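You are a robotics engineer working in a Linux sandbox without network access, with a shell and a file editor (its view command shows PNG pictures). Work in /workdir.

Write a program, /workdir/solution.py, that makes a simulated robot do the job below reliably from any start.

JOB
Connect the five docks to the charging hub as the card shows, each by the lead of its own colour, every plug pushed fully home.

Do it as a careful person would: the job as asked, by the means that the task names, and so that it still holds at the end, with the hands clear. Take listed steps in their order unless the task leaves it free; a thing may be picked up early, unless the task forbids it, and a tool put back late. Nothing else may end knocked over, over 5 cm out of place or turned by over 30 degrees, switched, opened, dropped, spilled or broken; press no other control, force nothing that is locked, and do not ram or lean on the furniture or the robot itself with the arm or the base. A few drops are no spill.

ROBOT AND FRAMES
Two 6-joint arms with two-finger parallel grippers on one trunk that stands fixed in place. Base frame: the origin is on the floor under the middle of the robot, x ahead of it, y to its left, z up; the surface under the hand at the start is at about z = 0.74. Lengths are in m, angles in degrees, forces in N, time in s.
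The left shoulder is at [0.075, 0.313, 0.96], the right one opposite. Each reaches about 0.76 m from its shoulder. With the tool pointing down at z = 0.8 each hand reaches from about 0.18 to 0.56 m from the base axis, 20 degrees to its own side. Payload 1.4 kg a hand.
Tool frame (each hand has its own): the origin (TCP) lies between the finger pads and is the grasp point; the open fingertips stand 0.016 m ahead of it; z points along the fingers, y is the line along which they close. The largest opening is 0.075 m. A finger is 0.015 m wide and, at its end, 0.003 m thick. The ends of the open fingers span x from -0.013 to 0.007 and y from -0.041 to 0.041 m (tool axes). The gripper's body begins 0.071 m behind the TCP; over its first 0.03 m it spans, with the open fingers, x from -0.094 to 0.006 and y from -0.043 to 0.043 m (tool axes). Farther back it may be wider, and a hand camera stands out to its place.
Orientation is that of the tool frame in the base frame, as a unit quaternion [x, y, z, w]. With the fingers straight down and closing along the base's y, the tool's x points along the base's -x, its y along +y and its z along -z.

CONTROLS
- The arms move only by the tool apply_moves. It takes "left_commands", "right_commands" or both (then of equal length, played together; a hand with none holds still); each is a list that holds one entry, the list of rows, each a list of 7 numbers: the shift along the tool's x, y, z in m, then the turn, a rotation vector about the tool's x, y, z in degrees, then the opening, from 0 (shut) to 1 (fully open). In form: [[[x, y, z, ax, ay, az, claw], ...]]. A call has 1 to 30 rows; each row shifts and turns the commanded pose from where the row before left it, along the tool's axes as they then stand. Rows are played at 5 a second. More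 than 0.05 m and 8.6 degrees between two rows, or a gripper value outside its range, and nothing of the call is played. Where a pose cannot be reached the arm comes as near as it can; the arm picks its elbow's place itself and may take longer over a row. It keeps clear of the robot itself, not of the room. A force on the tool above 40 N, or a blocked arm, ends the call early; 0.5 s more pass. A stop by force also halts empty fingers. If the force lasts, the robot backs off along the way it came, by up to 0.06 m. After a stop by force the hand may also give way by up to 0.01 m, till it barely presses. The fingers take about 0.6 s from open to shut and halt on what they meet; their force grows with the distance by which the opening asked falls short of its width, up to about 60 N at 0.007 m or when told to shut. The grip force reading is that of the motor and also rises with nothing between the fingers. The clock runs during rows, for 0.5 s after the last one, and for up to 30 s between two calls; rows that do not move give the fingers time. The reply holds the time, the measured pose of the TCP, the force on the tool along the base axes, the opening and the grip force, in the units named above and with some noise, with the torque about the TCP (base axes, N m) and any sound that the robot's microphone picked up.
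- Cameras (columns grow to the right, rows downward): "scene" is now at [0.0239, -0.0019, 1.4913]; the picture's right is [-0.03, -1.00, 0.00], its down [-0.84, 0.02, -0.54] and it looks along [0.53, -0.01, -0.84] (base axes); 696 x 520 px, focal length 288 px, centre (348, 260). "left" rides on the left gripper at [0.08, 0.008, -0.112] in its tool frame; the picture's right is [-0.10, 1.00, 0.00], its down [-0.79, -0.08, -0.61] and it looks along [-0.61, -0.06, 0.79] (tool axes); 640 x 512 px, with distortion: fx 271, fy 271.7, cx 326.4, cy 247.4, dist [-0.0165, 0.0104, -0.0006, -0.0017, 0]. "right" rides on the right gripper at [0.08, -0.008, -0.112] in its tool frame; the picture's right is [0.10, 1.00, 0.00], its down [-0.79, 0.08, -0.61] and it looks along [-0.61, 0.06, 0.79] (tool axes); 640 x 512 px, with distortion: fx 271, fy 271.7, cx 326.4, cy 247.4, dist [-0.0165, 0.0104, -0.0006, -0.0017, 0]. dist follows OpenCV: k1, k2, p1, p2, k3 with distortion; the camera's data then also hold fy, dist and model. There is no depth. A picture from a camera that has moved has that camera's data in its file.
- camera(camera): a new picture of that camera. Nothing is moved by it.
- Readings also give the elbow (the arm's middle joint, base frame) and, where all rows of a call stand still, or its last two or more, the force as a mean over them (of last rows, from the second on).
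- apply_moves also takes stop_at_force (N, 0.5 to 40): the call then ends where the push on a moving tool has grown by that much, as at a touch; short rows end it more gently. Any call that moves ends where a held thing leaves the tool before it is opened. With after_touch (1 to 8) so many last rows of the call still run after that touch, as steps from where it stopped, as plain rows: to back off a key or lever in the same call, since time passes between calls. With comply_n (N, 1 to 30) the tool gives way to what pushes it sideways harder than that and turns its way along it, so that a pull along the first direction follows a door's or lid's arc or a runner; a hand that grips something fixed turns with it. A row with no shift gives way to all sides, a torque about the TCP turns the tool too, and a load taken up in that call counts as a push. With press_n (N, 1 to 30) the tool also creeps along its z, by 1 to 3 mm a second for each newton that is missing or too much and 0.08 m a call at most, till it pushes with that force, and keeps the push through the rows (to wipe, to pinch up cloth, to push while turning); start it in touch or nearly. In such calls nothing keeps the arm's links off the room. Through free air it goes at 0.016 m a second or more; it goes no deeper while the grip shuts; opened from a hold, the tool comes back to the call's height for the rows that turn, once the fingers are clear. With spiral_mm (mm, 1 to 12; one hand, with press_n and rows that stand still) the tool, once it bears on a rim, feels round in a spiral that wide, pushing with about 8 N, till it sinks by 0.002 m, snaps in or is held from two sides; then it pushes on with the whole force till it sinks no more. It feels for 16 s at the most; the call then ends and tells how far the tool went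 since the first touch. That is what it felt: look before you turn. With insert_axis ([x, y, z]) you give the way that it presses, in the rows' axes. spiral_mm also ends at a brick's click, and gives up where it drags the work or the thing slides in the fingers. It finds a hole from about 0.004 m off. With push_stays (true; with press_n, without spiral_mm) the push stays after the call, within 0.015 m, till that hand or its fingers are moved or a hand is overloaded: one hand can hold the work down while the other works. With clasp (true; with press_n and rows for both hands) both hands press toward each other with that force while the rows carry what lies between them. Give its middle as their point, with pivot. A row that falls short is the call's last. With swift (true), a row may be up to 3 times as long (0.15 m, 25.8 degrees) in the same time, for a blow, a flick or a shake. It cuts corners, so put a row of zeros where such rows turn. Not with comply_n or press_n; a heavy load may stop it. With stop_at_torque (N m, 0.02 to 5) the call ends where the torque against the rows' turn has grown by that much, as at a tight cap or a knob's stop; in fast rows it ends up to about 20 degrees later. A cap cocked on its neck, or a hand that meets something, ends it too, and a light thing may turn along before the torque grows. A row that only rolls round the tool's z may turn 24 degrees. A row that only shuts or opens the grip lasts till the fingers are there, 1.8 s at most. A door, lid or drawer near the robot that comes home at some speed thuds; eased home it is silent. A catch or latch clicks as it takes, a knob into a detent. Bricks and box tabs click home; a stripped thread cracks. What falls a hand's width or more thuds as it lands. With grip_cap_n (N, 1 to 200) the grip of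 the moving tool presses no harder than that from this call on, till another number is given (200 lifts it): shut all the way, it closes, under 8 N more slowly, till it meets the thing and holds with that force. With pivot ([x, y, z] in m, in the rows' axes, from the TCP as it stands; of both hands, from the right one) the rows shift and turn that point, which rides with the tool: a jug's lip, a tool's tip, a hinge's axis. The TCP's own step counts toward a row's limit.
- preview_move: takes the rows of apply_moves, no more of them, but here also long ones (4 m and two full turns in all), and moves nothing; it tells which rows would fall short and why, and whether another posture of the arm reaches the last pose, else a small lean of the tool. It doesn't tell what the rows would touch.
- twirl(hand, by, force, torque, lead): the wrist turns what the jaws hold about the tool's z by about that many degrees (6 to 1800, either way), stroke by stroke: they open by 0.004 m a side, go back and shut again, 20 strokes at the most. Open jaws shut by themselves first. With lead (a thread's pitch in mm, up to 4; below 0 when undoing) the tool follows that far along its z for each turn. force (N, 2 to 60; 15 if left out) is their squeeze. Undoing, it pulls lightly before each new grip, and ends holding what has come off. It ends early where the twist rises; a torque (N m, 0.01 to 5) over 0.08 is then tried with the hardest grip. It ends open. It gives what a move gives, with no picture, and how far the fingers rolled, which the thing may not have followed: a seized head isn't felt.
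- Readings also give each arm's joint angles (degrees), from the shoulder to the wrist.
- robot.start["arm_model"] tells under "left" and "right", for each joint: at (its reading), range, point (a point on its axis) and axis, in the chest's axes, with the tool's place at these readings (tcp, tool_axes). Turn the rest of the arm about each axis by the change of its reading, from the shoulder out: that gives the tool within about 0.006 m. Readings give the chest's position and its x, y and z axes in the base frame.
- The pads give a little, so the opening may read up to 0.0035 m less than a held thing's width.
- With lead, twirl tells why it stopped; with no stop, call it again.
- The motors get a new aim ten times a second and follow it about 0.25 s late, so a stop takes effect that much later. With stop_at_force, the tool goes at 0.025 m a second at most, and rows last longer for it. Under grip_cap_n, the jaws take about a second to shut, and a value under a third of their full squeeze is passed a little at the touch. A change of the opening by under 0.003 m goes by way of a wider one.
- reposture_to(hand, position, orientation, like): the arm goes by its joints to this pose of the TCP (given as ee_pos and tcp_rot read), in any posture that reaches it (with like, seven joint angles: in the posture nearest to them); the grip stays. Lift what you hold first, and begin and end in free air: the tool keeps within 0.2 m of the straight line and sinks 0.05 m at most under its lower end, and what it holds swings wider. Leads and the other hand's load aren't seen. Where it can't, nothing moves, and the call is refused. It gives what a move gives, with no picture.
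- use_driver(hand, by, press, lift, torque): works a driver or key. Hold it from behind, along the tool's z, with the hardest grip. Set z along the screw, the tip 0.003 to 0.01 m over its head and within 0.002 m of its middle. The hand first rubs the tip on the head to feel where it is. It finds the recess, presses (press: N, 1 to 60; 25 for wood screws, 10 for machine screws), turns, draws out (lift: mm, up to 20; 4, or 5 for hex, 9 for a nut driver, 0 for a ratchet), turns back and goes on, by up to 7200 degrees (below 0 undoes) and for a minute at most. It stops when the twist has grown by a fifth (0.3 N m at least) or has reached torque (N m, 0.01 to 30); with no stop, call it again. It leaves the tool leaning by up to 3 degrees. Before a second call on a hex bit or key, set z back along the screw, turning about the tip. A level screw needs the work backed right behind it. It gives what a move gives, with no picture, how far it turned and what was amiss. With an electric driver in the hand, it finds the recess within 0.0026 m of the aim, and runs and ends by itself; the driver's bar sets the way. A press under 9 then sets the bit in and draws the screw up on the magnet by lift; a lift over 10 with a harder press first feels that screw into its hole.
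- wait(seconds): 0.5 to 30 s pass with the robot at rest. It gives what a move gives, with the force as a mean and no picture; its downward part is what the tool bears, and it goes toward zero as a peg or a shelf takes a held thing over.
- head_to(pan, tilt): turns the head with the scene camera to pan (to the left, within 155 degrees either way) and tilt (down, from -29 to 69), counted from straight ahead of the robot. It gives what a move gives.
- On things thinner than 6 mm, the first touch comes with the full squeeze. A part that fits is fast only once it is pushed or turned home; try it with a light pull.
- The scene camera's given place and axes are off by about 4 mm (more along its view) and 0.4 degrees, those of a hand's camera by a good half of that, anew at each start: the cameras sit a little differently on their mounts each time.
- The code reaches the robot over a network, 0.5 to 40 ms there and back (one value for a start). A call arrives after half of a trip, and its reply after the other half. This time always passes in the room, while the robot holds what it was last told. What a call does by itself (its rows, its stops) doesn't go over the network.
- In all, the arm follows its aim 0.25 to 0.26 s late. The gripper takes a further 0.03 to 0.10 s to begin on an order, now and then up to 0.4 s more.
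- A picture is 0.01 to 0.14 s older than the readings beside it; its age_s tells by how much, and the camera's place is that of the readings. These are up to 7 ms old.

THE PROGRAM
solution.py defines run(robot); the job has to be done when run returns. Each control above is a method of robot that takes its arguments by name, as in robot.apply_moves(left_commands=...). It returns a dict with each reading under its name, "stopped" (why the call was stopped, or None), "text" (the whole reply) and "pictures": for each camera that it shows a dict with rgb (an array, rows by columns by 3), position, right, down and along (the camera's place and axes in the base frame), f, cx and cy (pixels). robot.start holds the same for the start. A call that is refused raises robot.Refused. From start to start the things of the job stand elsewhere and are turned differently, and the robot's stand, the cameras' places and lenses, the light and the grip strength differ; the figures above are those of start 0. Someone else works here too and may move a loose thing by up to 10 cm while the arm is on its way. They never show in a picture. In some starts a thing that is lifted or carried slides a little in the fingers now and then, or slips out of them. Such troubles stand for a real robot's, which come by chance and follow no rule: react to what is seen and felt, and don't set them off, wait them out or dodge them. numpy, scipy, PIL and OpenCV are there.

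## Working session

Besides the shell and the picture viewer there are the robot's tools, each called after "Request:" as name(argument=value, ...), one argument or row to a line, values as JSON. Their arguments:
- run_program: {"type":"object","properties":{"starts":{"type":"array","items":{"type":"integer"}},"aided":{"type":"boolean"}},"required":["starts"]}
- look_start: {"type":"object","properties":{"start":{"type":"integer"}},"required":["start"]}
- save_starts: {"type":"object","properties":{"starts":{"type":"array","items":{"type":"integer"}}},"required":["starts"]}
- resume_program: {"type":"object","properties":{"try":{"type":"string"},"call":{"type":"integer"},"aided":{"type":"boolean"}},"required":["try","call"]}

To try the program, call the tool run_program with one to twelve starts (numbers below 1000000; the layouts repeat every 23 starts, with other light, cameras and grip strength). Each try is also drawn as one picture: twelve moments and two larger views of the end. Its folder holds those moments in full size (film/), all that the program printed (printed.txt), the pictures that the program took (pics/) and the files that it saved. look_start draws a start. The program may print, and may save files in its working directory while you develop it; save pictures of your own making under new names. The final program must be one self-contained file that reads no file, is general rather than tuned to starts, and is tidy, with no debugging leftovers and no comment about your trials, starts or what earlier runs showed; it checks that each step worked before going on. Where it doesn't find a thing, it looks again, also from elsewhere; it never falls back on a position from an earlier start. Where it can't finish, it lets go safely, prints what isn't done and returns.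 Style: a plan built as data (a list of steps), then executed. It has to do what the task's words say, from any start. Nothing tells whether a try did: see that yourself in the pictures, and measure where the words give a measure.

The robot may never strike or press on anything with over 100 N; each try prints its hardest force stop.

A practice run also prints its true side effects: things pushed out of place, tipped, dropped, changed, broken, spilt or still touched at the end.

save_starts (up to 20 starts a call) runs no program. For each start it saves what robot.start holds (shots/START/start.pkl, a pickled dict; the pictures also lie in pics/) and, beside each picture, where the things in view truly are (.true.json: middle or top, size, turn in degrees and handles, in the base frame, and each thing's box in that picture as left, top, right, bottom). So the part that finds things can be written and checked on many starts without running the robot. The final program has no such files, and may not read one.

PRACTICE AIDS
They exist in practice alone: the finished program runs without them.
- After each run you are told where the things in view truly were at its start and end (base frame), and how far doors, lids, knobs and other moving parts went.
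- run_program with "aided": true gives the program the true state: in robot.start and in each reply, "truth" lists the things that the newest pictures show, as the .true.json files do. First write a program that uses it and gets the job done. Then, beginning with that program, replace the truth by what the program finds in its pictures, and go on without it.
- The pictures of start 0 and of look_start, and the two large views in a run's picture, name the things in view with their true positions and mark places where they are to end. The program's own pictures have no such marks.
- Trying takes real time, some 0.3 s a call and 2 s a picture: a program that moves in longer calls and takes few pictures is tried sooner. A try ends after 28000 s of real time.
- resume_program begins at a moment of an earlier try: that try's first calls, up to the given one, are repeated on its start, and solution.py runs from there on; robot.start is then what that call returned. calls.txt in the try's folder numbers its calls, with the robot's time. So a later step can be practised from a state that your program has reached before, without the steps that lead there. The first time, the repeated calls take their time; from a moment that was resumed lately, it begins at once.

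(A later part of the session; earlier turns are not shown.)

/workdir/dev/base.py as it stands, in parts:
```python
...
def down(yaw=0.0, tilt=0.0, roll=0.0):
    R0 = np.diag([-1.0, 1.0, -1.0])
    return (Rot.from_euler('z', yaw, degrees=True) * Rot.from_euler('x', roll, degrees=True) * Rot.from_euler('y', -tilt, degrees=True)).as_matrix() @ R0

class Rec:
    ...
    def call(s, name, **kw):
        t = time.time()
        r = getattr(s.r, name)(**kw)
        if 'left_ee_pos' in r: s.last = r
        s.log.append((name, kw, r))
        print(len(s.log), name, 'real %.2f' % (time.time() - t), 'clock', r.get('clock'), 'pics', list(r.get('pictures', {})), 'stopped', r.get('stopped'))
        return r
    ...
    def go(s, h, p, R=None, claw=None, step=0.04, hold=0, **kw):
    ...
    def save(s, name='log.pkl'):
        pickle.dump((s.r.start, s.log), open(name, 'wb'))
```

```bash
cd /workdir/runs/004_start10; ls . pics film; cut -c1-260 printed.txt; head -30 calls.txt | cut -c1-200
```

```text
.:
calls.txt
film
film.png
log.pkl
pics
printed.txt
solution.py

film:
00_0s.png
01_0s.png
02_6s.png
03_6s.png
04_6s.png
05_14s.png
06_14s.png
07_19s.png
08_19s.png
09_19s.png
10_22s.png
11_22s.png

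pics:
000_left.json
000_left.png
000_right.json
000_right.png
000_scene.json
000_scene.png
004_right.json
004_right.png
007_right.json
007_right.png
009_right.json
009_right.png
011_right.json
011_right.png
013_right.json
013_right.png
017_right.json
017_right.png
021_left.json
021_left.png
023_left.json
023_left.png
1 apply_moves real 3.56 clock 2.5 pics [] stopped None
    right cmd [ 0.33 -0.2   0.9 ] err mm [-4.  -2.8  5.9] deg [0.3  0.89 2.26] F [0.2, 1.5, 0.2] q [20.7, -2.8, 0.0, 124.1, 40.4, 95.6, 17.6] gap 0.075
clock: 2.5
left_ee_pos: [0.2535, 0.4769, 0.9732]
left_tcp_rot: [-0.004, 1.0, 0.005, -0.003]
left_contact_force: [0.3, 0.2, 0.6]
left_wrist_torque: [0.0, 0.0, 0.04]
left_finger_gap: 0.0752
left_grasp_force: 0.1
left_joint angles: [-36.4, 5.3, 0.0, 100.7, 74.0, 90.7, -35.8]
left_elbow: [0.0954, 0.3237, 1.2215]
right_ee_pos: [0.326, -0.2028, 0.9059]
right_tcp_rot: [-0.019, 0.986, 0.006, 0.166]
right_contact_force: [0.2, 1.5, 0.2]
right_wrist_torque: [-0.04, -0.02, 0.02]
right_finger_gap: 0.075
right_grasp_force: 0.0
right_joint angles: [20.7, -2.8, 0.0, 124.1, 40.4, 95.6, 17.6]
right_elbow: [0.0677, -0.2968, 1.2255]
right joints allow a turn about the tool's z of: [100.0, -150.0]
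chest position: [0.0001, 0.0, 0.9602]
chest axes: [[1.0, 0.0, 0.0], [0.0, 1.0, 0.0], [0.0, 0.0, 1.0]]
head pan, tilt: [-0.8, 56.3]
dict_keys(['stopped', 'text', 'clock', 'left_ee_pos', 'left_tcp_rot', 'left_contact_force', 'left_wrist_torque', 'left_finger_gap', 'left_grasp_force', 'left_joint angles', 'left_elbow', 'right_ee_pos', 'right_tcp_rot', 'right_contact_force', 'right_wrist_torq
[{'name': 'blue charging lead', 'centre': [0.434, 0.321, 0.744], 'corners': [[0.48, 0.268, 0.742], [0.466, 0.386, 0.742], [0.394, 0.378, 0.747], [0.36, 0.237, 0.746]], 'top_z': 0.748}, {'name': 'blue hub plug', 'centre': [0.363, 0.21, 0.746], 'size': [0.018, 0
2 apply_moves real 0.85 clock 3.3 pics [] stopped None
    right cmd [ 0.33 -0.2   0.9 ] err mm [ 0.9 -0.7  6.2] deg [ 0.39 -0.39  0.42] F [-0.2, -0.1, 0.5] q [21.1, -2.7, 0.0, 124.1, 39.2, 96.7, 19.5] gap 0.075
3 apply_moves real 0.84 clock 4.0 pics [] stopped None
    right cmd [ 0.33 -0.2   0.9 ] err mm [ 0.9 -0.7  6.1] deg [ 0.39 -0.39  0.42] F [0.5, -1.2, -0.4] q [21.1, -2.7, 0.0, 124.1, 39.2, 96.7, 19.6] gap 0.075
4 camera real 1.71 clock None pics ['right'] stopped None
5 apply_moves real 2.24 clock 5.8 pics [] stopped None
    right cmd [ 0.42 -0.25  0.8 ] err mm [ 1.6 -0.4  9.2] deg [-0.15 -0.49 -0.75] F [-0.9, 0.1, 1.2] q [9.1, 17.3, 0.0, 129.8, 2.8, 95.0, 8.3] gap 0.075
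6 camera real 2.39 clock None pics ['right'] stopped None
7 apply_moves real 1.78 clock 7.2 pics [] stopped None
    right cmd [ 0.45 -0.25  0.78] err mm [-5.2 -1.1  3.3] deg [-0.04  0.56 -0.25] F [-0.4, -0.5, 1.1] q [8.6, 24.2, 0.0, 129.9, -8.2, 95.1, 7.3] gap 0.075
8 camera real 1.38 clock None pics ['right'] stopped None
9 apply_moves real 2.77 clock 9.1 pics [] stopped None
    right cmd [ 0.45 -0.07  0.78] err mm [-0.9  2.1  6.2] deg [ 0.67 -0.64  0.93] F [-1.3, -1.4, 0.4] q [35.0, 35.1, 0.0, 109.6, 4.3, 108.6, 29.1] gap 0.075
10 camera real 1.59 clock None pics ['right'] stopped None
11 apply_moves real 2.64 clock 10.8 pics [] stopped None
    right cmd [ 0.38 -0.07  0.85] err mm [-0.4 -4.6 -7.7] deg [-0.98  0.19  0.29] F [0.0, -0.5, -0.4] q [36.8, 25.9, 0.0, 104.3, 34.2, 102.5, 34.8] gap 0.075
12 camera real 1.73 clock None pics ['right'] stopped None
13 apply_moves real 3.68 clock 13.6 pics [] stopped None
    right cmd [ 0.4  -0.42  0.85] err mm [-2.1 -1.4  1.5] deg [-0.34 -0.69 -0.57] F [-2.8, 0.3, -0.3] q [-17.6, 32.5, 0.0, 92.3, 54.5, 90.1, -17.1] gap 0.075
14 apply_moves real 2.78 clock 15.2 pics [] stopped None
    right cmd [ 0.41 -0.42  0.77] err mm [ 1.7 -5.2  6.4] deg [-0.34 -0.8  -0.34] F [0.1, -0.2, -0.3] q [-17.5, 42.8, 0.0, 93.7, 42.6, 90.1, -17.2] gap 0.075
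15 camera real 1.47 clock None pics ['right'] stopped None
taken
dict_keys(['stopped', 'text', 'taken', 'truth', 'pictures'])
16 apply_moves real 3.16 clock 17.3 pics [] stopped None
    left cmd [0.35 0.25 0.88] err mm [-0.3 -0.8  6. ] deg [-0.33  0.53 -1.45] F [0.9, -0.4, 0.7] q [10.1, 0.5, 0.0, 125.8, 34.3, 92.5, 8.3] gap 0.0752
17 apply_moves real 2.69 clock 19.2 pics [] stopped None
    left cmd [0.45 0.15 0.79] err mm [-6.9  3.7  0.9] deg [ 0.1   1.28 -0.69] F [-1.9, 1.5, 0.2] q [24.0, 27.3, 0.0, 121.3, 0.0, 102.8, 19.8] gap 0.0752
18 camera real 2.36 clock None pics ['left'] stopped None
19 apply_moves real 3.19 clock 21.2 pics [] stopped None
    left cmd [0.38 0.22 0.79] err mm [-0.4  0.7  2. ] deg [ 0.57 -0.92  0.57] F [-1.7, 1.0, 0.7] q [12.6, 33.2, 0.0, 106.5, 39.6, 90.8, 13.2] gap 0.0752
20 camera real 1.49 clock None pics ['left'] stopped None
21 head_to real 1.37 clock 22.4 pics [] stopped None
22 preview_move real 0.35 clock None pics [] stopped None
{'stopped': None, 'text': "left hand would fall short: row 1 (row 1: the arm can't take that pose from this posture; short by 0.288 m and 0.0 degrees; no clear posture reaches the last pose from here)", 'left hand would fall short': "row 1 (row 1: the arm can'
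1 2.5 s apply_moves
2 3.3 s apply_moves
3 4.0 s apply_moves
4 4.1 s camera
5 5.8 s apply_moves
6 5.9 s camera
7 7.2 s apply_moves
8 7.2 s camera
9 9.1 s apply_moves
10 9.2 s camera
11 10.8 s apply_moves
12 10.8 s camera
13 13.6 s apply_moves
14 15.2 s apply_moves
15 15.2 s camera
16 17.3 s apply_moves
17 19.2 s apply_moves
18 19.2 s camera
19 21.2 s apply_moves
20 21.3 s camera
21 22.4 s head_to
22 22.4 s preview_move
```

```bash
cd /workdir; cat > dev/sheet.py <<'E'
import sys, cv2, numpy as np
# usage: sheet.py out scale cols crop(x0,y0,x1,y1|-) files...
out, sc, cols, crop = sys.argv[1], float(sys.argv[2]), int(sys.argv[3]), sys.argv[4]
ims=[]
for f in sys.argv[5:]:
    im=cv2.imread(f)
    if 'scene' not in f and 'film' not in f and 'dev/' not in f: im=im[::-1,::-1]
    if crop!='-':
        x0,y0,x1,y1=map(int,crop.split(',')); im=im[y0:y1,x0:x1]
    im=cv2.resize(im,None,fx=sc,fy=sc,interpolation=cv2.INTER_CUBIC if sc>1 else cv2.INTER_AREA)
    im=np.ascontiguousarray(im); cv2.putText(im,f.split('/')[-1][:-4],(3,14),0,0.5,(255,0,255),1)
    ims.append(im)
h=max(i.shape[0] for i in ims); w=max(i.shape[1] for i in ims)
ims=[cv2.copyMakeBorder(i,0,h-i.shape[0],0,w-i.shape[1],0) for i in ims]
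while len(ims)%cols: ims.append(np.zeros_like(ims[0]))
cv2.imwrite(out,np.vstack([np.hstack(ims[i:i+cols]) for i in range(0,len(ims),cols)]))
E
P=runs/004_start10/pics; python3 dev/sheet.py dev/v.png 1 3 - $P/007_right.png $P/009_right.png $P/011_right.png $P/013_right.png $P/021_left.png $P/023_left.png
```

```text
(no output)
```

View /workdir/dev/v.png

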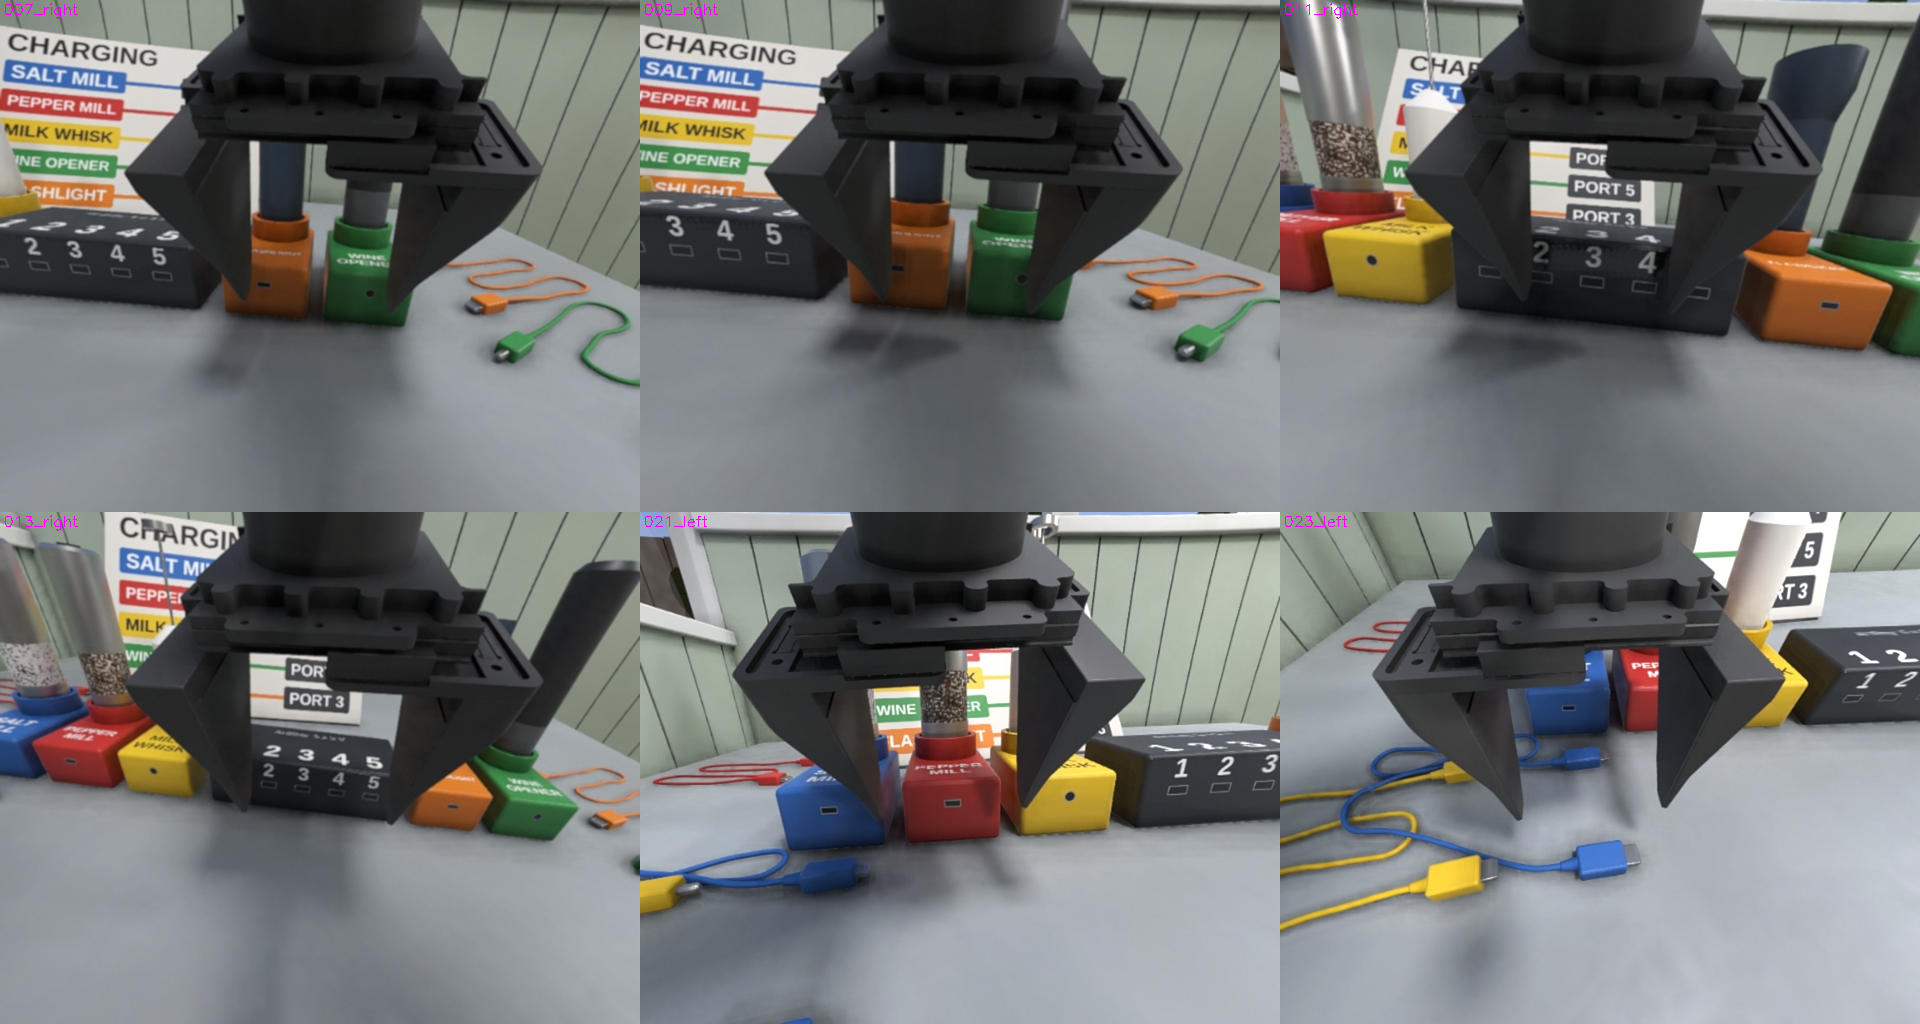

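```bash
cd /workdir; python3 - <<'E'
import cv2, numpy as np
P='runs/004_start10/pics/'
def c(f,x,y,w=110,h=80,s=6):
    im=cv2.imread(P+f)[::-1,::-1][y-h//2:y+h//2,x-w//2:x+w//2]
    return cv2.resize(im,None,fx=s,fy=s,interpolation=cv2.INTER_CUBIC)
a=[c('021_left.png',312,290),c('021_left.png',425,285),c('021_left.png',560,275),c('011_right.png',335,280),c('009_right.png',515,298),c('009_right.png',560,342),c('023_left.png',325,348),c('023_left.png',175,365),c('023_left.png',300,245)]
cv2.imwrite('dev/v.png',np.vstack([np.hstack(a[i:i+3]) for i in (0,3,6)]))
E
```

```text
(no output)
```

View /workdir/dev/v.png

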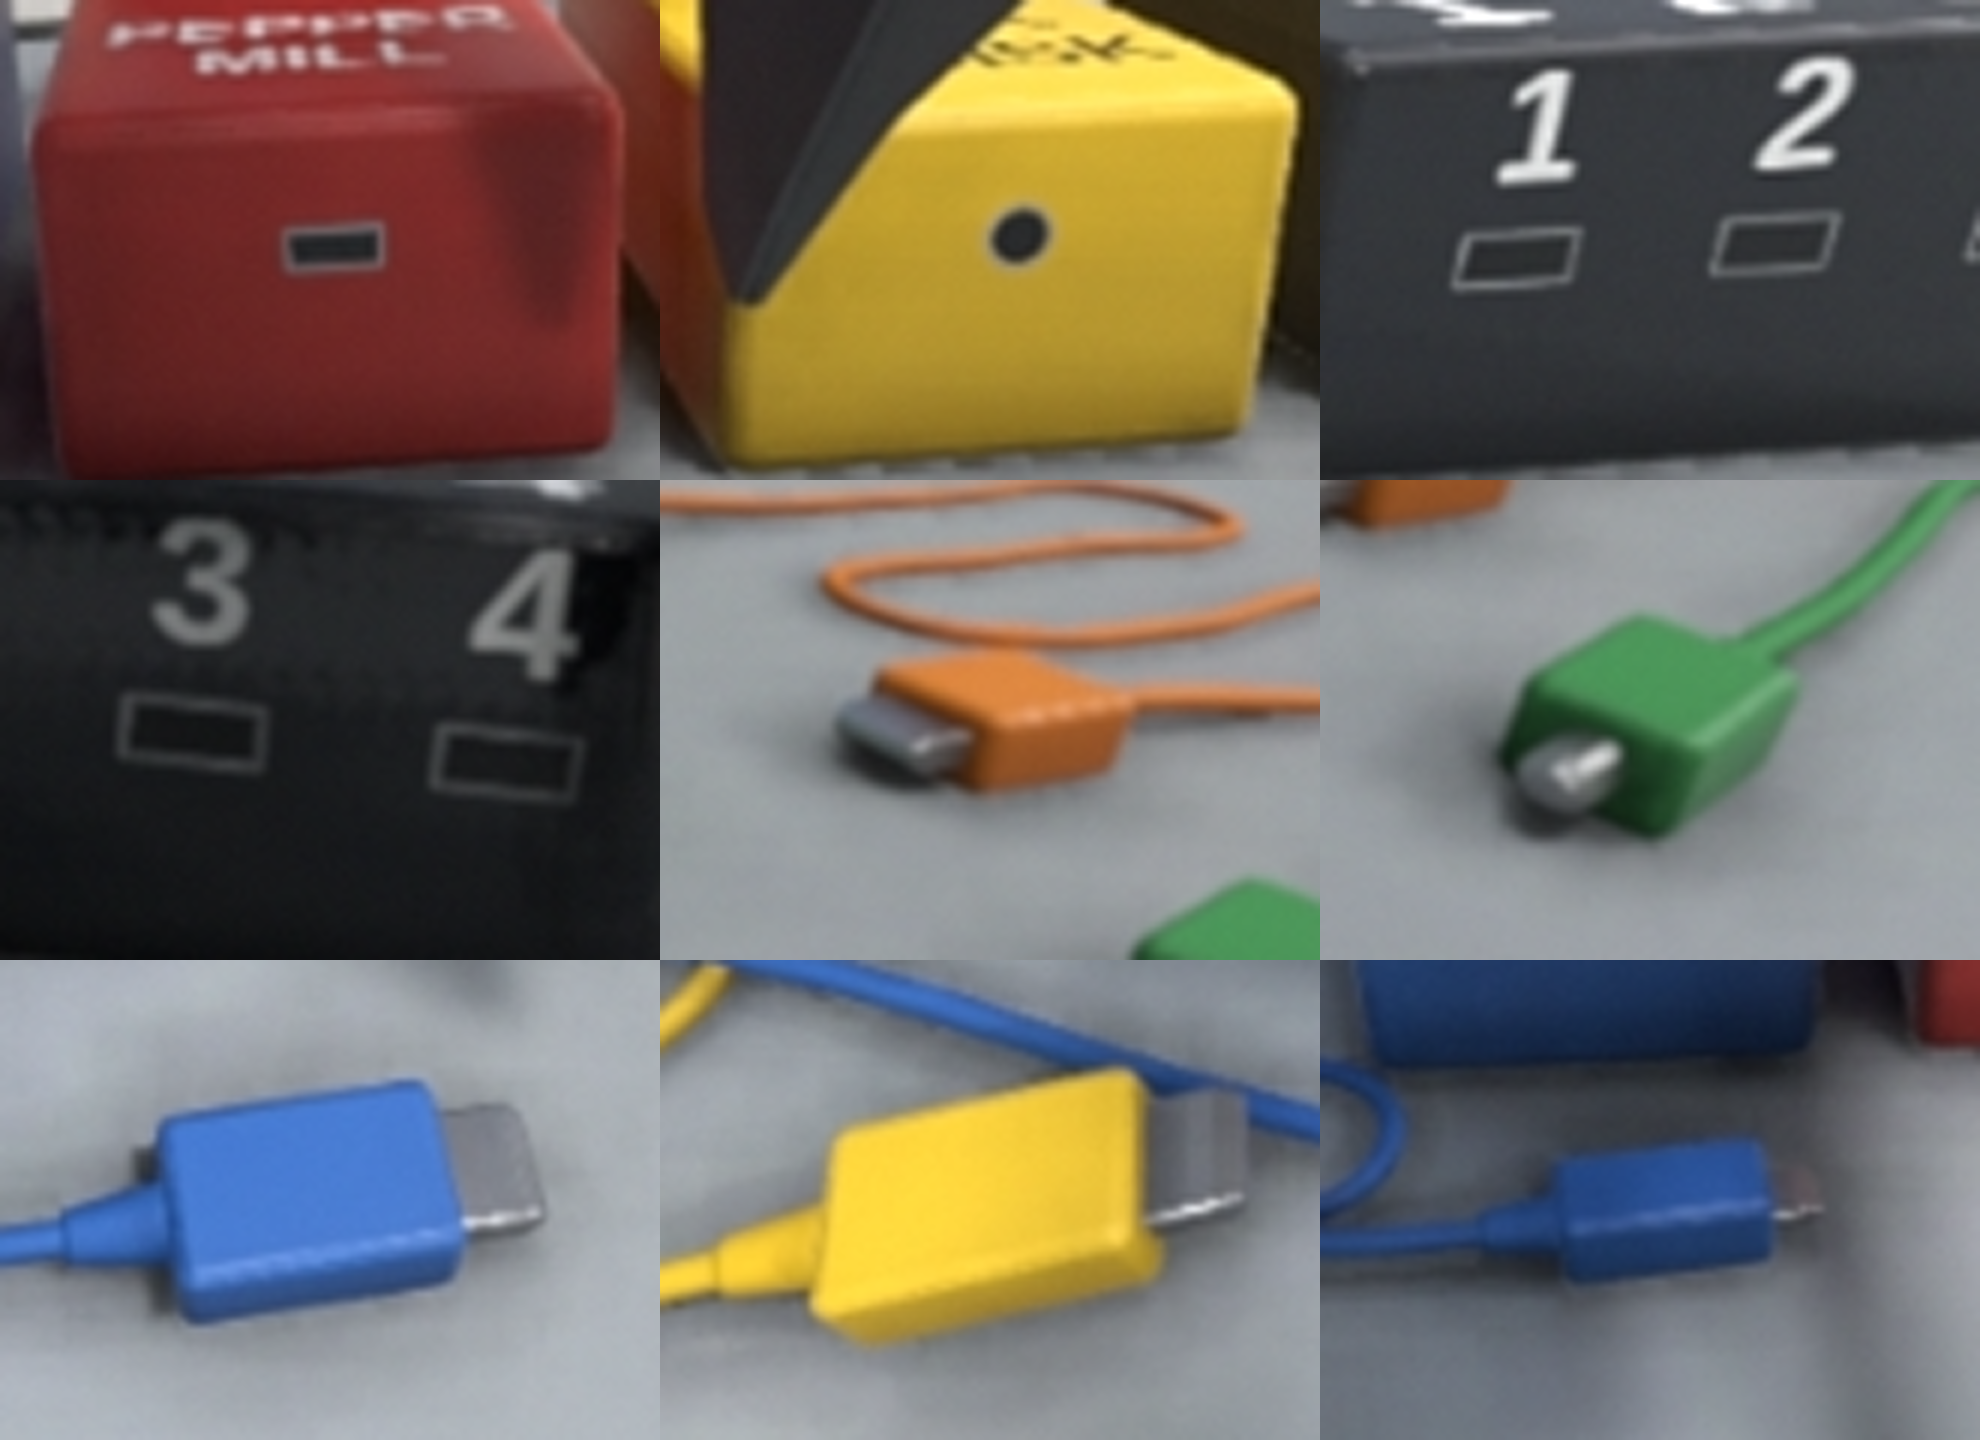

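```bash
cd /workdir; cat > dev/kin.py <<'E'
import numpy as np
from scipy.spatial.transform import Rotation as Rot
J=[0,1,3,4,5,6]
def rotm(v):
    a=np.linalg.norm(v)
    if a<1e-12: return np.eye(3)
    x,y,z=v/a; K=np.array([[0,-z,y],[z,0,-x],[-y,x,0]])
    return np.eye(3)+np.sin(a)*K+(1-np.cos(a))*K@K
def rotv(R): return Rot.from_matrix(R).as_rotvec()
class Chain:
    def __init__(s,start,h):
        m=start['arm_model'][h]; c=np.array(start['chest position']); 
        s.at=np.radians(np.array(m['at'])[J]); s.lim=np.radians(np.array(m['range'])[J])
        s.pt=np.array(m['point'])[J]+c; s.ax=np.array(m['axis'])[J]; s.ax/=np.linalg.norm(s.ax,axis=1)[:,None]
        s.tcp=np.array(m['tcp'])+c; s.R=Rot.from_matrix(np.array(m['tool_axes']).T).as_matrix()
    def fk(s,q,jac=False):
        R=np.eye(3); t=np.zeros(3); P=[];A=[]
        for i in range(6):
            P.append(R@s.pt[i]+t); A.append(R@s.ax[i])
            Ri=rotm(s.ax[i]*(q[i]-s.at[i]))
            t=t+R@(s.pt[i]-Ri@s.pt[i]); R=R@Ri
        p=R@s.tcp+t
        if not jac: return p,R@s.R
        P=np.array(P);A=np.array(A)
        return p,R@s.R,np.vstack([np.cross(A,p-P).T,A.T]),P
    def ik(s,p,R,q=None,margin=0.0):
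        q=s.at.copy() if q is None else q.copy()
        for it in range(80):
            pc,Rc,Jm,_=s.fk(q,True)
            e=np.r_[p-pc,0.2*rotv(R@Rc.T)]
            if np.linalg.norm(e)<1e-5: break
            Jm[3:]*=0.2
            dq=np.linalg.solve(Jm.T@Jm+1e-4*np.eye(6),Jm.T@e)
            q=np.clip(q+dq*min(1,0.4/np.abs(dq).max()),s.lim[:,0]+margin,s.lim[:,1]-margin)
        return q,np.linalg.norm(e)
E
cat > dev/t1.py <<'E'
import sys; sys.path.insert(0,'dev')
from kin import *; from base import down
import pickle
st,log=pickle.load(open('runs/004_start10/log.pkl','rb'))
C={h:Chain(st,h) for h in ('left','right')}
for n,kw,r in log:
    if n=='apply_moves':
        h='left' if 'left_commands' in kw else 'right'
        q=np.radians(np.array(r[h+'_joint angles'])[J]); p,R=C[h].fk(q)
        print(h,((p-r[h+'_ee_pos'])*1000).round(1),np.degrees(rotv(R@Rot.from_quat(r[h+'_tcp_rot']).as_matrix().T)).round(2))
np.set_printoptions(linewidth=200,suppress=True)
c=C['left']
for x in (0.465,0.515):
  for y in (0.33,0.23,0.07,-0.01,-0.05,-0.1,-0.15,-0.2):
    print(x,y,end=' ')
    for t in (20,30,40):
        q,e=c.ik(np.array([x,y,0.768]),down(0,t)); print(np.degrees(q).round(0) if e<1e-3 else '   -- %.3f   '%e,end=' ')
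    print()
for x in (0.3,0.4,0.5,0.55,0.6):
  for y in (0.1,0.2,0.3,0.45):
    print(x,y,end=' ')
    for yaw in (-60,-90,-115):
        q,e=c.ik(np.array([x,y,0.752]),down(yaw,25)); print(np.degrees(q).round(0) if e<1e-3 else '   -- %.3f   '%e,end=' ')
    print()
E
python3 dev/t1.py
```

```text
right [0.2 0.2 0.2] [ 0.06  0.02 -0.  ]
right [0.4 0.2 0.3] [ 0.02 -0.08  0.11]
right [0.4 0.3 0.4] [ 0.05 -0.08  0.01]
right [-0.   0.   0.2] [0.02 0.02 0.17]
right [ 0.  -0.   0.1] [-0.06  0.01 -0.04]
right [0.2 0.4 0.4] [ 0.   -0.02 -0.02]
right [ 0.7 -0.1  0.4] [-0.03 -0.06 -0.19]
right [-0.5  0.5  0. ] [0.04 0.05 0.07]
right [0.4 0.3 0.2] [-0.02 -0.03  0.04]
left [0.1 0.1 0.3] [-0.08 -0.07  0.01]
left [0.1 0.1 0.1] [-0.01  0.06  0.13]
left [-0.2 -0.   0.1] [0.05 0.06 0.03]
0.465 0.33 [ -4.  36. 109.  15.  88.  -4.] [ -5.  31. 121.  -2.  88.  -4.] [ -5.  29. 132. -20.  87.  -4.] 
0.465 0.23 [ 10.  37. 107.  16.  93.  10.] [ 11.  32. 119.  -1.  95.  10.] [ 12.  30. 130. -19.  98.   9.] 
0.465 0.07 [ 31.  47.  88.  28. 100.  29.] [ 33.  42. 100.  12. 106.  29.] [ 35.  39. 111.  -4. 111.  28.] 
0.465 -0.01 [ 39.  57.  68.  39. 102.  37.] [ 41.  51.  82.  23. 109.  37.] [ 43.  47.  94.   8. 116.  36.] 
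0.465 -0.05 [ 42.  65.  53.  47. 103.  40.] [ 44.  57.  70.  30. 110.  40.] [ 47.  53.  83.  15. 118.  39.] 
0.465 -0.1    -- 0.004    [ 48.  68.  48.  43. 112.  44.] [ 50.  61.  65.  25. 120.  43.] 
0.465 -0.15    -- 0.035       -- 0.015    [ 54.  76.  36.  42. 121.  46.] 
0.465 -0.2    -- 0.060       -- 0.048       -- 0.028    
0.515 0.33 [-4. 44. 93. 23. 89. -4.] [ -4.  39. 107.   5.  88.  -4.] [ -5.  36. 118. -14.  87.  -3.] 
0.515 0.23 [ 9. 45. 91. 24. 93.  9.] [ 10.  40. 105.   6.  95.   8.] [ 10.  36. 117. -13.  97.   8.] 
0.515 0.07 [28. 56. 70. 36. 99. 26.] [ 29.  50.  85.  18. 104.  26.] [ 31.  46.  98.   1. 109.  25.] 
0.515 -0.01 [ 35.  70.  43.  50. 101.  34.] [ 37.  60.  65.  30. 108.  33.] [ 39.  54.  80.  12. 114.  32.] 
0.515 -0.05    -- 0.005    [ 40.  68.  50.  39. 109.  36.] [ 43.  60.  68.  20. 116.  35.] 
0.515 -0.1    -- 0.035       -- 0.008    [ 46.  71.  46.  33. 118.  39.] 
0.515 -0.15    -- 0.063       -- 0.039       -- 0.018    
0.515 -0.2    -- 0.094       -- 0.066       -- 0.050    
0.3 0.1 [ 38.  23. 139.  -5.  81. -20.] [ 35.  25. 134.   6.  70. -52.] [ 34.  28. 127.  20.  65. -80.] 
0.3 0.2 [ 18.  16. 150.  -5.  74. -39.] [ 16.  19. 143.  11.  66. -72.] [  16.   23.  136.   25.   65. -100.] 
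0.3 0.3 [ -7.  15. 149.   5.  67. -65.] [ -7.  20. 141.  22.  65. -98.]    -- 0.020    
0.3 0.45 [-38.  27. 130.  27.  65. -99.]    -- 0.041       -- 0.119    
0.4 0.1 [ 28.  35. 117.   7.  77. -29.] [ 27.  38. 110.  21.  68. -61.] [ 26.  42. 101.  36.  65. -89.] 
0.4 0.2 [ 13.  30. 125.   7.  72. -44.] [ 12.  34. 117.  24.  66. -77.] [  12.   38.  108.   39.   66. -105.] 
0.4 0.3 [ -5.  30. 125.  14.  68. -62.] [ -5.  35. 115.  32.  65. -96.]    -- 0.014    
0.4 0.45 [-29.  38. 108.  33.  65. -88.]    -- 0.008       -- 0.093    
0.5 0.1 [ 22.  50.  87.  23.  75. -35.] [ 21.  55.  77.  39.  67. -67.] [ 21.  61.  64.  57.  65. -95.] 
0.5 0.2 [ 10.  46.  95.  22.  71. -47.] [  9.  51.  84.  41.  65. -80.] [   9.   57.   73.   58.   66. -107.] 
0.5 0.3 [ -4.  46.  95.  28.  68. -61.] [ -4.  52.  83.  47.  65. -94.]    -- 0.010    
0.5 0.45 [-23.  54.  78.  44.  65. -82.] [ -22.   62.   63.   65.   67. -114.]    -- 0.075    
0.55 0.1 [ 20.  60.  67.  33.  74. -37.] [ 19.  68.  52.  52.  66. -69.] [ 19.  86.  14.  83.  65. -97.] 
0.55 0.2 [  9.  55.  77.  32.  71. -48.] [  8.  62.  62.  52.  65. -81.] [   8.   72.   43.   73.   66. -108.] 
0.55 0.3 [ -3.  55.  76.  37.  68. -61.] [ -4.  63.  60.  58.  65. -94.]    -- 0.009    
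0.55 0.45 [-20.  65.  56.  54.  65. -79.] [ -20.   82.   22.   85.   67. -112.]    -- 0.069    
0.6 0.1 [ 18.  77.  33.  51.  74. -39.]    -- 0.018       -- 0.041    
0.6 0.2 [  8.  68.  50.  45.  71. -49.]    -- 0.003       -- 0.026    
0.6 0.3 [ -3.  69.  50.  50.  68. -61.]    -- 0.005       -- 0.024    
0.6 0.45    -- 0.010       -- 0.034       -- 0.070    
```

```bash
cd /workdir; cat dev/base.py > solution.py; cat >> solution.py <<'E'

def run(robot):
    a = Rec(robot)
    t0 = time.time()
    rng = np.random.default_rng(1)
    for h, s in (('right', -1), ('left', 1)):
        a.go(h, [0.28, s * 0.45, 0.97], down(0, 0))
    a.call('head_to', pan=0, tilt=58)
    a.call('camera', camera='scene')
    for h, s in (('right', -1), ('left', 1)):
        a.go(h, [0.33, s * 0.3, 0.88], down(0, 20))
        ys = [-0.29, -0.25, -0.21, -0.16, -0.13, -0.1, -0.07, -0.03, 0.03, -0.1, -0.2, -0.3] if h == 'right' else [0.23, 0.19, 0.15, 0.11, 0.07, 0.02, -0.01, -0.04, -0.08, 0.03, 0.12, 0.22]
        for i, y in enumerate(ys):
            if i % 2 == 0:
                a.go(h, [0.44, y, 0.785], down(0, 30), claw=0.15, hold=1)
            else:
                a.go(h, [rng.uniform(0.33, 0.39), y, rng.uniform(0.79, 0.88)], down(rng.uniform(-20, 20), rng.uniform(5, 30)), claw=1.0 if i % 4 == 1 else 0.0, hold=1)
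            a.call('camera', camera=h)
        for p, yaw in (([0.36, 0.28, 0.80], -90), ([0.42, 0.36, 0.80], -80), ([0.5, 0.40, 0.80], -70), ([0.36, 0.3, 0.86], -45)):
            a.go(h, [p[0], s * p[1] + (-0.07 if s < 0 else 0), p[2]], down(s * yaw, 25), claw=1.0, hold=1)
            a.call('camera', camera=h)
        a.go(h, [0.43, -0.07 + s * 0.14, 0.785], down(0, 30), claw=0.15, hold=3)
        if h == 'right':
            for ax in (2, 1, 0):
                for d in [1] * 5 + [-1] * 10 + [1] * 5:
                    p = a.cmd[h][0].copy(); p[ax] += 0.003 * d
                    a.go(h, p, hold=1)
                    if ax == 2 and len(a.log) % 3 == 0: a.call('camera', camera=h)
        a.go(h, [0.28, s * 0.45, 0.97], down(0, 0))
    print('real', t0, time.time())
    a.save()
E
```

```text
(no output)
```

Request:
run_program(
  starts=[10,21,8],
)

```text
start 10: the program ran to its end; ended at 128 s after 144 calls; force stops 0; side effects: none; picture: runs/005_start10/film.png
truly, at the start (base frame, m): blue charging lead middle [0.434, 0.321, 0.744]; blue hub plug middle [0.363, 0.21, 0.746], turned -174.0 degrees; blue dock plug middle [0.446, 0.22, 0.746], turned -174.0 degrees; red charging lead middle [0.699, 0.454, 0.742]; red hub plug middle [0.642, 0.357, 0.746], turned 172.0 degrees; red dock plug middle [0.726, 0.346, 0.746], turned 172.0 degrees; yellow charging lead middle [0.38, 0.403, 0.742]; yellow hub plug middle [0.357, 0.294, 0.746], turned -170.0 degrees; yellow dock plug middle [0.44, 0.308, 0.746], turned -170.0 degrees; green charging lead middle [0.483, -0.504, 0.742]; green hub plug middle [0.39, -0.441, 0.746], turned 34.0 degrees; green dock plug middle [0.46, -0.394, 0.746], turned 34.0 degrees; orange charging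 lead middle [0.601, -0.487, 0.742]; orange hub plug middle [0.522, -0.408, 0.746], turned 23.0 degrees; orange dock plug middle [0.599, -0.376, 0.746], turned 23.0 degrees; cordless wine opener middle [0.559, -0.292, 0.875], turned -90.0 degrees
truly, at the end (base frame, m): blue charging lead middle [0.434, 0.321, 0.744]; blue hub plug middle [0.363, 0.21, 0.746], turned -174.0 degrees; blue dock plug middle [0.446, 0.22, 0.746], turned -174.0 degrees; red charging lead middle [0.699, 0.454, 0.742]; red hub plug middle [0.642, 0.357, 0.746], turned 172.0 degrees; red dock plug middle [0.726, 0.346, 0.746], turned 172.0 degrees; yellow charging lead middle [0.38, 0.403, 0.742]; yellow hub plug middle [0.357, 0.294, 0.746], turned -170.0 degrees; yellow dock plug middle [0.44, 0.308, 0.746], turned -170.0 degrees; green charging lead middle [0.483, -0.504, 0.742]; green hub plug middle [0.39, -0.441, 0.746], turned 34.0 degrees; green dock plug middle [0.46, -0.394, 0.746], turned 34.0 degrees; orange charging lead middle [0.601, -0.487, 0.742]; orange hub plug middle [0.522, -0.408, 0.746], turned 23.0 degrees; orange dock plug middle [0.599, -0.376, 0.746], turned 23.0 degrees; cordless wine opener middle [0.559, -0.292, 0.875], turned -90.0 degrees
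 q [48.6, 55.9, 0.0, 67.2, 37.1, 110.9, 45.1] gap 0.011
128 camera real 1.38 clock None pics ['left'] stopped None
129 apply_moves real 1.05 clock 111.4 pics [] stopped None
    left cmd [0.3685 0.03   0.8667] err mm [ 5.  -4.3 -6.3] deg [ 0.3  -1.02  0.46] F [1.2, -1.8, -0.6] q [40.6, 34.4, 0.0, 86.0, 50.9, 99.0, 44.0] gap 0.0746
130 camera real 1.16 clock None pics ['left'] stopped None
131 apply_moves real 1.17 clock 113.0 pics [] stopped None
    left cmd [0.44  0.12  0.785] err mm [-3.9 -1.  -1.3] deg [-0.21  1.18  0.77] F [1.5, -1.4, 1.5] q [28.4, 31.8, 0.0, 113.4, 9.0, 103.4, 26.1] gap 0.011
132 camera real 1.21 clock None pics ['left'] stopped None
133 apply_moves real 1.24 clock 114.7 pics [] stopped None
    left cmd [0.3804 0.22   0.8359] err mm [ 7.5 -0.4 -2.9] deg [ 0.1  -1.    0.76] F [1.4, 0.4, 0.1] q [15.3, 12.0, 0.0, 127.7, 16.4, 96.9, 15.0] gap 0.0
134 camera real 1.23 clock None pics ['left'] stopped None
135 apply_moves real 2.22 clock 118.0 pics [] stopped None
    left cmd [0.36 0.28 0.8 ] err mm [-2.5  0.9  0. ] deg [ 0.84 -0.47  0.85] F [-2.1, -0.3, -0.3] q [-1.8, 19.0, 0.0, 125.9, 35.0, 65.8, -91.0] gap 0.0748
136 camera real 1.71 clock None pics ['left'] stopped None
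137 apply_moves real 1.04 clock 119.4 pics [] stopped None
    left cmd [0.42 0.36 0.8 ] err mm [-0.9  1.8  2.2] deg [ 1.03 -0.65  0.56] F [-2.6, -0.7, -0.5] q [-14.2, 30.7, 0.0, 107.1, 43.1, 65.9, -94.0] gap 0.0748
138 camera real 1.52 clock None pics ['left'] stopped None
139 apply_moves real 0.92 clock 120.8 pics [] stopped None
    left cmd [0.5 0.4 0.8] err mm [2.  0.  4.8] deg [ 1.18 -1.51 -0.95] F [-2.7, -1.9, 0.0] q [-16.3, 45.6, 0.0, 80.6, 50.7, 65.7, -87.0] gap 0.0748
140 camera real 1.32 clock None pics ['left'] stopped None
141 apply_moves real 1.61 clock 122.7 pics [] stopped None
    left cmd [0.36 0.3  0.86] err mm [ 0.2  0.2 -0.2] deg [-0.51  0.52 -0.83] F [1.0, 0.1, -0.3] q [-4.8, 4.6, 0.0, 128.3, 31.1, 70.5, -47.8] gap 0.0748
142 camera real 1.37 clock None pics ['left'] stopped None
143 apply_moves real 1.88 clock 125.3 pics [] stopped None
    left cmd [0.43  0.07  0.785] err mm [-3.3  1.5  4.1] deg [-0.66 -0.6  -0.65] F [-2.3, 2.1, -0.1] q [35.2, 33.1, 0.0, 110.1, 10.6, 106.3, 31.0] gap 0.0111
144 apply_moves real 2.53 clock 128.2 pics [] stopped None
    left cmd [0.28 0.45 0.97] err mm [ 7.5 -2.4 -2.5] deg [ 0.8  -2.18  2.18] F [-0.8, -0.4, -0.4] q [-29.0, 6.0, 0.0, 100.7, 70.9, 89.7, -26.8] gap 0.0111
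real 1797871136.6695156 1797871289.4146976

start 21: the program ran to its end; ended at 125 s after 144 calls; force stops 0; side effects: none; picture: runs/005_start21/film.png
truly, at the start (base frame, m): blue charging lead middle [0.499, 0.463, 0.742]; blue hub plug middle [0.45, 0.362, 0.746], turned 176.0 degrees; blue dock plug middle [0.534, 0.357, 0.746], turned 176.0 degrees; red charging lead middle [0.652, 0.465, 0.742]; red hub plug middle [0.588, 0.373, 0.746], turned 167.0 degrees; red dock plug middle [0.67, 0.356, 0.746], turned 167.0 degrees; yellow charging lead middle [0.391, 0.389, 0.744]; yellow hub plug middle [0.391, 0.32, 0.746], turned 152.0 degrees; yellow dock plug middle [0.465, 0.28, 0.746], turned 152.0 degrees; green charging lead middle [0.421, -0.405, 0.742]; green hub plug middle [0.343, -0.324, 0.746], turned 22.0 degrees; green dock plug middle [0.421, -0.292, 0.746], turned 22.0 degrees; orange charging lead middle [0.626, -0.476, 0.742]; orange hub plug middle [0.57, -0.379, 0.746], turned 8.0 degrees; orange dock plug middle [0.653, -0.368, 0.746], turned 8.0 degrees; cordless wine opener middle [0.559, -0.292, 0.875], turned -90.0 degrees
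truly, at the end (base frame, m): blue charging lead middle [0.499, 0.463, 0.742]; blue hub plug middle [0.45, 0.362, 0.746], turned 176.0 degrees; blue dock plug middle [0.534, 0.357, 0.746], turned 176.0 degrees; red charging lead middle [0.652, 0.465, 0.742]; red hub plug middle [0.588, 0.373, 0.746], turned 167.0 degrees; red dock plug middle [0.67, 0.356, 0.746], turned 167.0 degrees; yellow charging lead middle [0.391, 0.389, 0.744]; yellow hub plug middle [0.391, 0.32, 0.746], turned 152.0 degrees; yellow dock plug middle [0.465, 0.28, 0.746], turned 152.0 degrees; green charging lead middle [0.421, -0.405, 0.742]; green hub plug middle [0.343, -0.324, 0.746], turned 22.0 degrees; green dock plug middle [0.421, -0.292, 0.746], turned 22.0 degrees; orange charging lead middle [0.626, -0.476, 0.742]; orange hub plug middle [0.57, -0.379, 0.746], turned 8.0 degrees; cordless wine opener middle [0.559, -0.292, 0.875], turned -90.0 degrees; cordless salt mill middle [0.559, 0.232, 0.862], turned -90.0 degrees
.2] q [48.6, 56.0, 0.0, 66.8, 37.3, 110.8, 45.1] gap 0.011
128 camera real 1.29 clock None pics ['left'] stopped None
129 apply_moves real 1.16 clock 108.8 pics [] stopped None
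    left cmd [0.3685 0.03   0.8667] err mm [ 5.1 -5.7 -7.4] deg [ 0.54 -0.77  0.36] F [1.0, -2.1, -0.3] q [40.7, 34.9, 0.0, 85.4, 51.2, 98.9, 44.1] gap 0.0751
130 camera real 1.13 clock None pics ['left'] stopped None
131 apply_moves real 1.02 clock 110.4 pics [] stopped None
    left cmd [0.44  0.12  0.785] err mm [-3.1 -2.7 -2. ] deg [-0.26  1.4   0.52] F [1.1, -1.1, 0.3] q [28.5, 32.2, 0.0, 112.8, 9.3, 103.2, 26.0] gap 0.0111
132 camera real 1.20 clock None pics ['left'] stopped None
133 apply_moves real 1.02 clock 112.0 pics [] stopped None
    left cmd [0.3804 0.22   0.8359] err mm [ 4.6 -2.7 -1. ] deg [-0.03 -1.13  0.85] F [2.1, 0.2, 0.7] q [15.7, 11.2, 0.0, 128.2, 16.6, 97.1, 15.6] gap 0.0
134 camera real 1.18 clock None pics ['left'] stopped None
135 apply_moves real 2.23 clock 115.2 pics [] stopped None
    left cmd [0.36 0.28 0.8 ] err mm [-2.5 -0.5  0.4] deg [ 0.74 -0.06  0.84] F [-2.9, -1.1, -0.4] q [-1.4, 19.1, 0.0, 125.5, 35.6, 65.8, -90.7] gap 0.0751
136 camera real 1.74 clock None pics ['left'] stopped None
137 apply_moves real 1.15 clock 116.5 pics [] stopped None
    left cmd [0.42 0.36 0.8 ] err mm [-0.3  2.1  2. ] deg [ 0.79 -0.62  0.38] F [-1.1, -0.7, 0.4] q [-14.3, 30.9, 0.0, 106.8, 43.3, 65.7, -94.2] gap 0.0751
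138 camera real 1.31 clock None pics ['left'] stopped None
139 apply_moves real 1.27 clock 117.9 pics [] stopped None
    left cmd [0.5 0.4 0.8] err mm [0.8 0.2 4.4] deg [ 1.15 -1.35 -0.98] F [-2.8, -1.0, 0.7] q [-16.4, 45.6, 0.0, 80.8, 50.8, 65.8, -87.2] gap 0.0751
140 camera real 1.39 clock None pics ['left'] stopped None
141 apply_moves real 1.40 clock 119.7 pics [] stopped None
    left cmd [0.36 0.3  0.86] err mm [ 1.1 -0.6 -2.8] deg [-0.6   0.53 -1.  ] F [1.5, 0.9, -0.1] q [-4.6, 5.1, 0.0, 128.4, 30.6, 70.5, -47.7] gap 0.0751
142 camera real 1.35 clock None pics ['left'] stopped None
143 apply_moves real 1.82 clock 122.2 pics [] stopped None
    left cmd [0.43  0.07  0.785] err mm [-3.3 -0.4  3.3] deg [-0.82 -0.27 -0.93] F [-2.1, 1.0, 1.2] q [35.3, 33.5, 0.0, 109.7, 10.8, 105.9, 30.8] gap 0.011
144 apply_moves real 2.37 clock 125.2 pics [] stopped None
    left cmd [0.28 0.45 0.97] err mm [ 4.7 -3.5 -3.8] deg [ 0.57 -2.06  2.06] F [-1.0, -0.5, -1.7] q [-29.2, 5.7, 0.0, 101.4, 70.8, 89.5, -27.1] gap 0.011
real 1797871136.5459528 1797871286.6450667

start 8: the program ran to its end; ended at 128 s after 144 calls; force stops 0; side effects: none; picture: runs/005_start8/film.png
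truly, at the start (base frame, m): blue charging lead middle [0.353, 0.318, 0.742]; blue hub plug middle [0.334, 0.207, 0.746], turned -168.0 degrees; blue dock plug middle [0.415, 0.226, 0.746], turned -168.0 degrees; red charging lead middle [0.675, 0.437, 0.742]; red hub plug middle [0.647, 0.328, 0.746], turned -172.0 degrees; yellow charging lead middle [0.426, 0.414, 0.743]; yellow hub plug middle [0.385, 0.309, 0.746], turned -180.0 degrees; yellow dock plug middle [0.469, 0.31, 0.746], turned -179.0 degrees; green charging lead middle [0.361, -0.44, 0.742]; green hub plug middle [0.353, -0.328, 0.746], turned -18.0 degrees; green dock plug middle [0.433, -0.353, 0.746], turned -18.0 degrees; orange charging lead middle [0.684, -0.364, 0.742]; orange hub plug middle [0.673, -0.252, 0.746], turned -16.0 degrees; orange dock plug middle [0.753, -0.277, 0.746], turned -16.0 degrees; cordless pepper mill middle [0.559, 0.152, 0.862], turned -90.0 degrees; cordless salt mill middle [0.559, 0.232, 0.862], turned -90.0 degrees
truly, at the end (base frame, m): blue charging lead middle [0.353, 0.318, 0.742]; blue hub plug middle [0.334, 0.207, 0.746], turned -168.0 degrees; blue dock plug middle [0.415, 0.226, 0.746], turned -168.0 degrees; red charging lead middle [0.675, 0.437, 0.742]; red hub plug middle [0.647, 0.328, 0.746], turned -172.0 degrees; red dock plug middle [0.73, 0.341, 0.746], turned -172.0 degrees; yellow charging lead middle [0.426, 0.414, 0.743]; yellow hub plug middle [0.385, 0.309, 0.746], turned -180.0 degrees; yellow dock plug middle [0.469, 0.31, 0.746], turned -179.0 degrees; green charging lead middle [0.361, -0.44, 0.742]; green hub plug middle [0.353, -0.328, 0.746], turned -18.0 degrees; green dock plug middle [0.433, -0.353, 0.746], turned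 -18.0 degrees; orange charging lead middle [0.684, -0.364, 0.742]; orange hub plug middle [0.673, -0.252, 0.746], turned -16.0 degrees; orange dock plug middle [0.753, -0.277, 0.746], turned -16.0 degrees; cordless wine opener middle [0.559, -0.292, 0.875], turned -90.0 degrees
[48.5, 55.9, 0.0, 66.9, 37.2, 111.1, 45.3] gap 0.0109
128 camera real 1.29 clock None pics ['left'] stopped None
129 apply_moves real 1.11 clock 110.8 pics [] stopped None
    left cmd [0.3685 0.03   0.8667] err mm [ 5.1 -4.5 -6.7] deg [ 0.51 -1.01  0.71] F [1.7, -1.9, -0.2] q [40.6, 34.5, 0.0, 85.9, 50.9, 99.0, 44.3] gap 0.0751
130 camera real 1.09 clock None pics ['left'] stopped None
131 apply_moves real 1.09 clock 112.4 pics [] stopped None
    left cmd [0.44  0.12  0.785] err mm [-3.7 -2.3 -0.5] deg [-0.26  1.4   0.52] F [1.8, -0.5, 0.2] q [28.5, 31.9, 0.0, 112.9, 9.6, 103.2, 26.0] gap 0.0115
132 camera real 1.21 clock None pics ['left'] stopped None
133 apply_moves real 1.44 clock 114.0 pics [] stopped None
    left cmd [0.3804 0.22   0.8359] err mm [ 7.  -1.8 -1.9] deg [ 0.1  -1.    0.76] F [1.7, -0.5, -0.9] q [15.5, 11.8, 0.0, 127.6, 16.7, 97.0, 15.2] gap 0.0
134 camera real 1.22 clock None pics ['left'] stopped None
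135 apply_moves real 2.56 clock 117.4 pics [] stopped None
    left cmd [0.36 0.28 0.8 ] err mm [-2.1  0.6  1. ] deg [ 0.92 -0.27  0.64] F [-0.8, -1.6, -0.4] q [-1.6, 19.1, 0.0, 125.4, 35.7, 65.9, -91.1] gap 0.0749
136 camera real 1.78 clock None pics ['left'] stopped None
137 apply_moves real 0.93 clock 118.8 pics [] stopped None
    left cmd [0.42 0.36 0.8 ] err mm [-0.9  1.2  2.8] deg [ 0.82 -0.8   0.32] F [-2.1, -1.1, -0.4] q [-14.1, 30.6, 0.0, 107.1, 43.2, 65.7, -94.3] gap 0.0749
138 camera real 1.37 clock None pics ['left'] stopped None
139 apply_moves real 0.88 clock 120.2 pics [] stopped None
    left cmd [0.5 0.4 0.8] err mm [ 2.2 -0.9  5.1] deg [ 1.07 -1.32 -1.16] F [-2.6, -1.2, -0.5] q [-16.2, 45.7, 0.0, 80.4, 51.1, 65.7, -87.1] gap 0.0749
140 camera real 1.23 clock None pics ['left'] stopped None
141 apply_moves real 1.40 clock 122.0 pics [] stopped None
    left cmd [0.36 0.3  0.86] err mm [-0.5  0.4 -1.3] deg [-0.67  0.43 -0.89] F [3.2, 0.1, -0.5] q [-4.9, 4.6, 0.0, 128.6, 30.9, 70.3, -47.9] gap 0.0749
142 camera real 1.35 clock None pics ['left'] stopped None
143 apply_moves real 1.67 clock 124.5 pics [] stopped None
    left cmd [0.43  0.07  0.785] err mm [-0.4 -0.5  4.7] deg [-0.91 -0.49 -0.6 ] F [-2.1, 1.7, 0.6] q [35.1, 33.5, 0.0, 109.1, 11.1, 106.0, 31.0] gap 0.0111
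144 apply_moves real 2.55 clock 127.5 pics [] stopped None
    left cmd [0.28 0.45 0.97] err mm [ 5.3 -2.  -1.6] deg [ 0.69 -2.29  1.95] F [-1.6, 0.1, 0.1] q [-29.3, 5.7, 0.0, 100.9, 71.0, 89.5, -27.4] gap 0.0111
real 1797871137.64547 1797871287.6931667
```

```bash
cd /workdir; tail -qn1 runs/*/printed.txt | grep real; ls runs
```

```text
real 1797871136.6695156 1797871289.4146976
real 1797871136.5459528 1797871286.6450667
real 1797871137.64547 1797871287.6931667
003_start10
004_start10
005_start10
005_start21
005_start8
```

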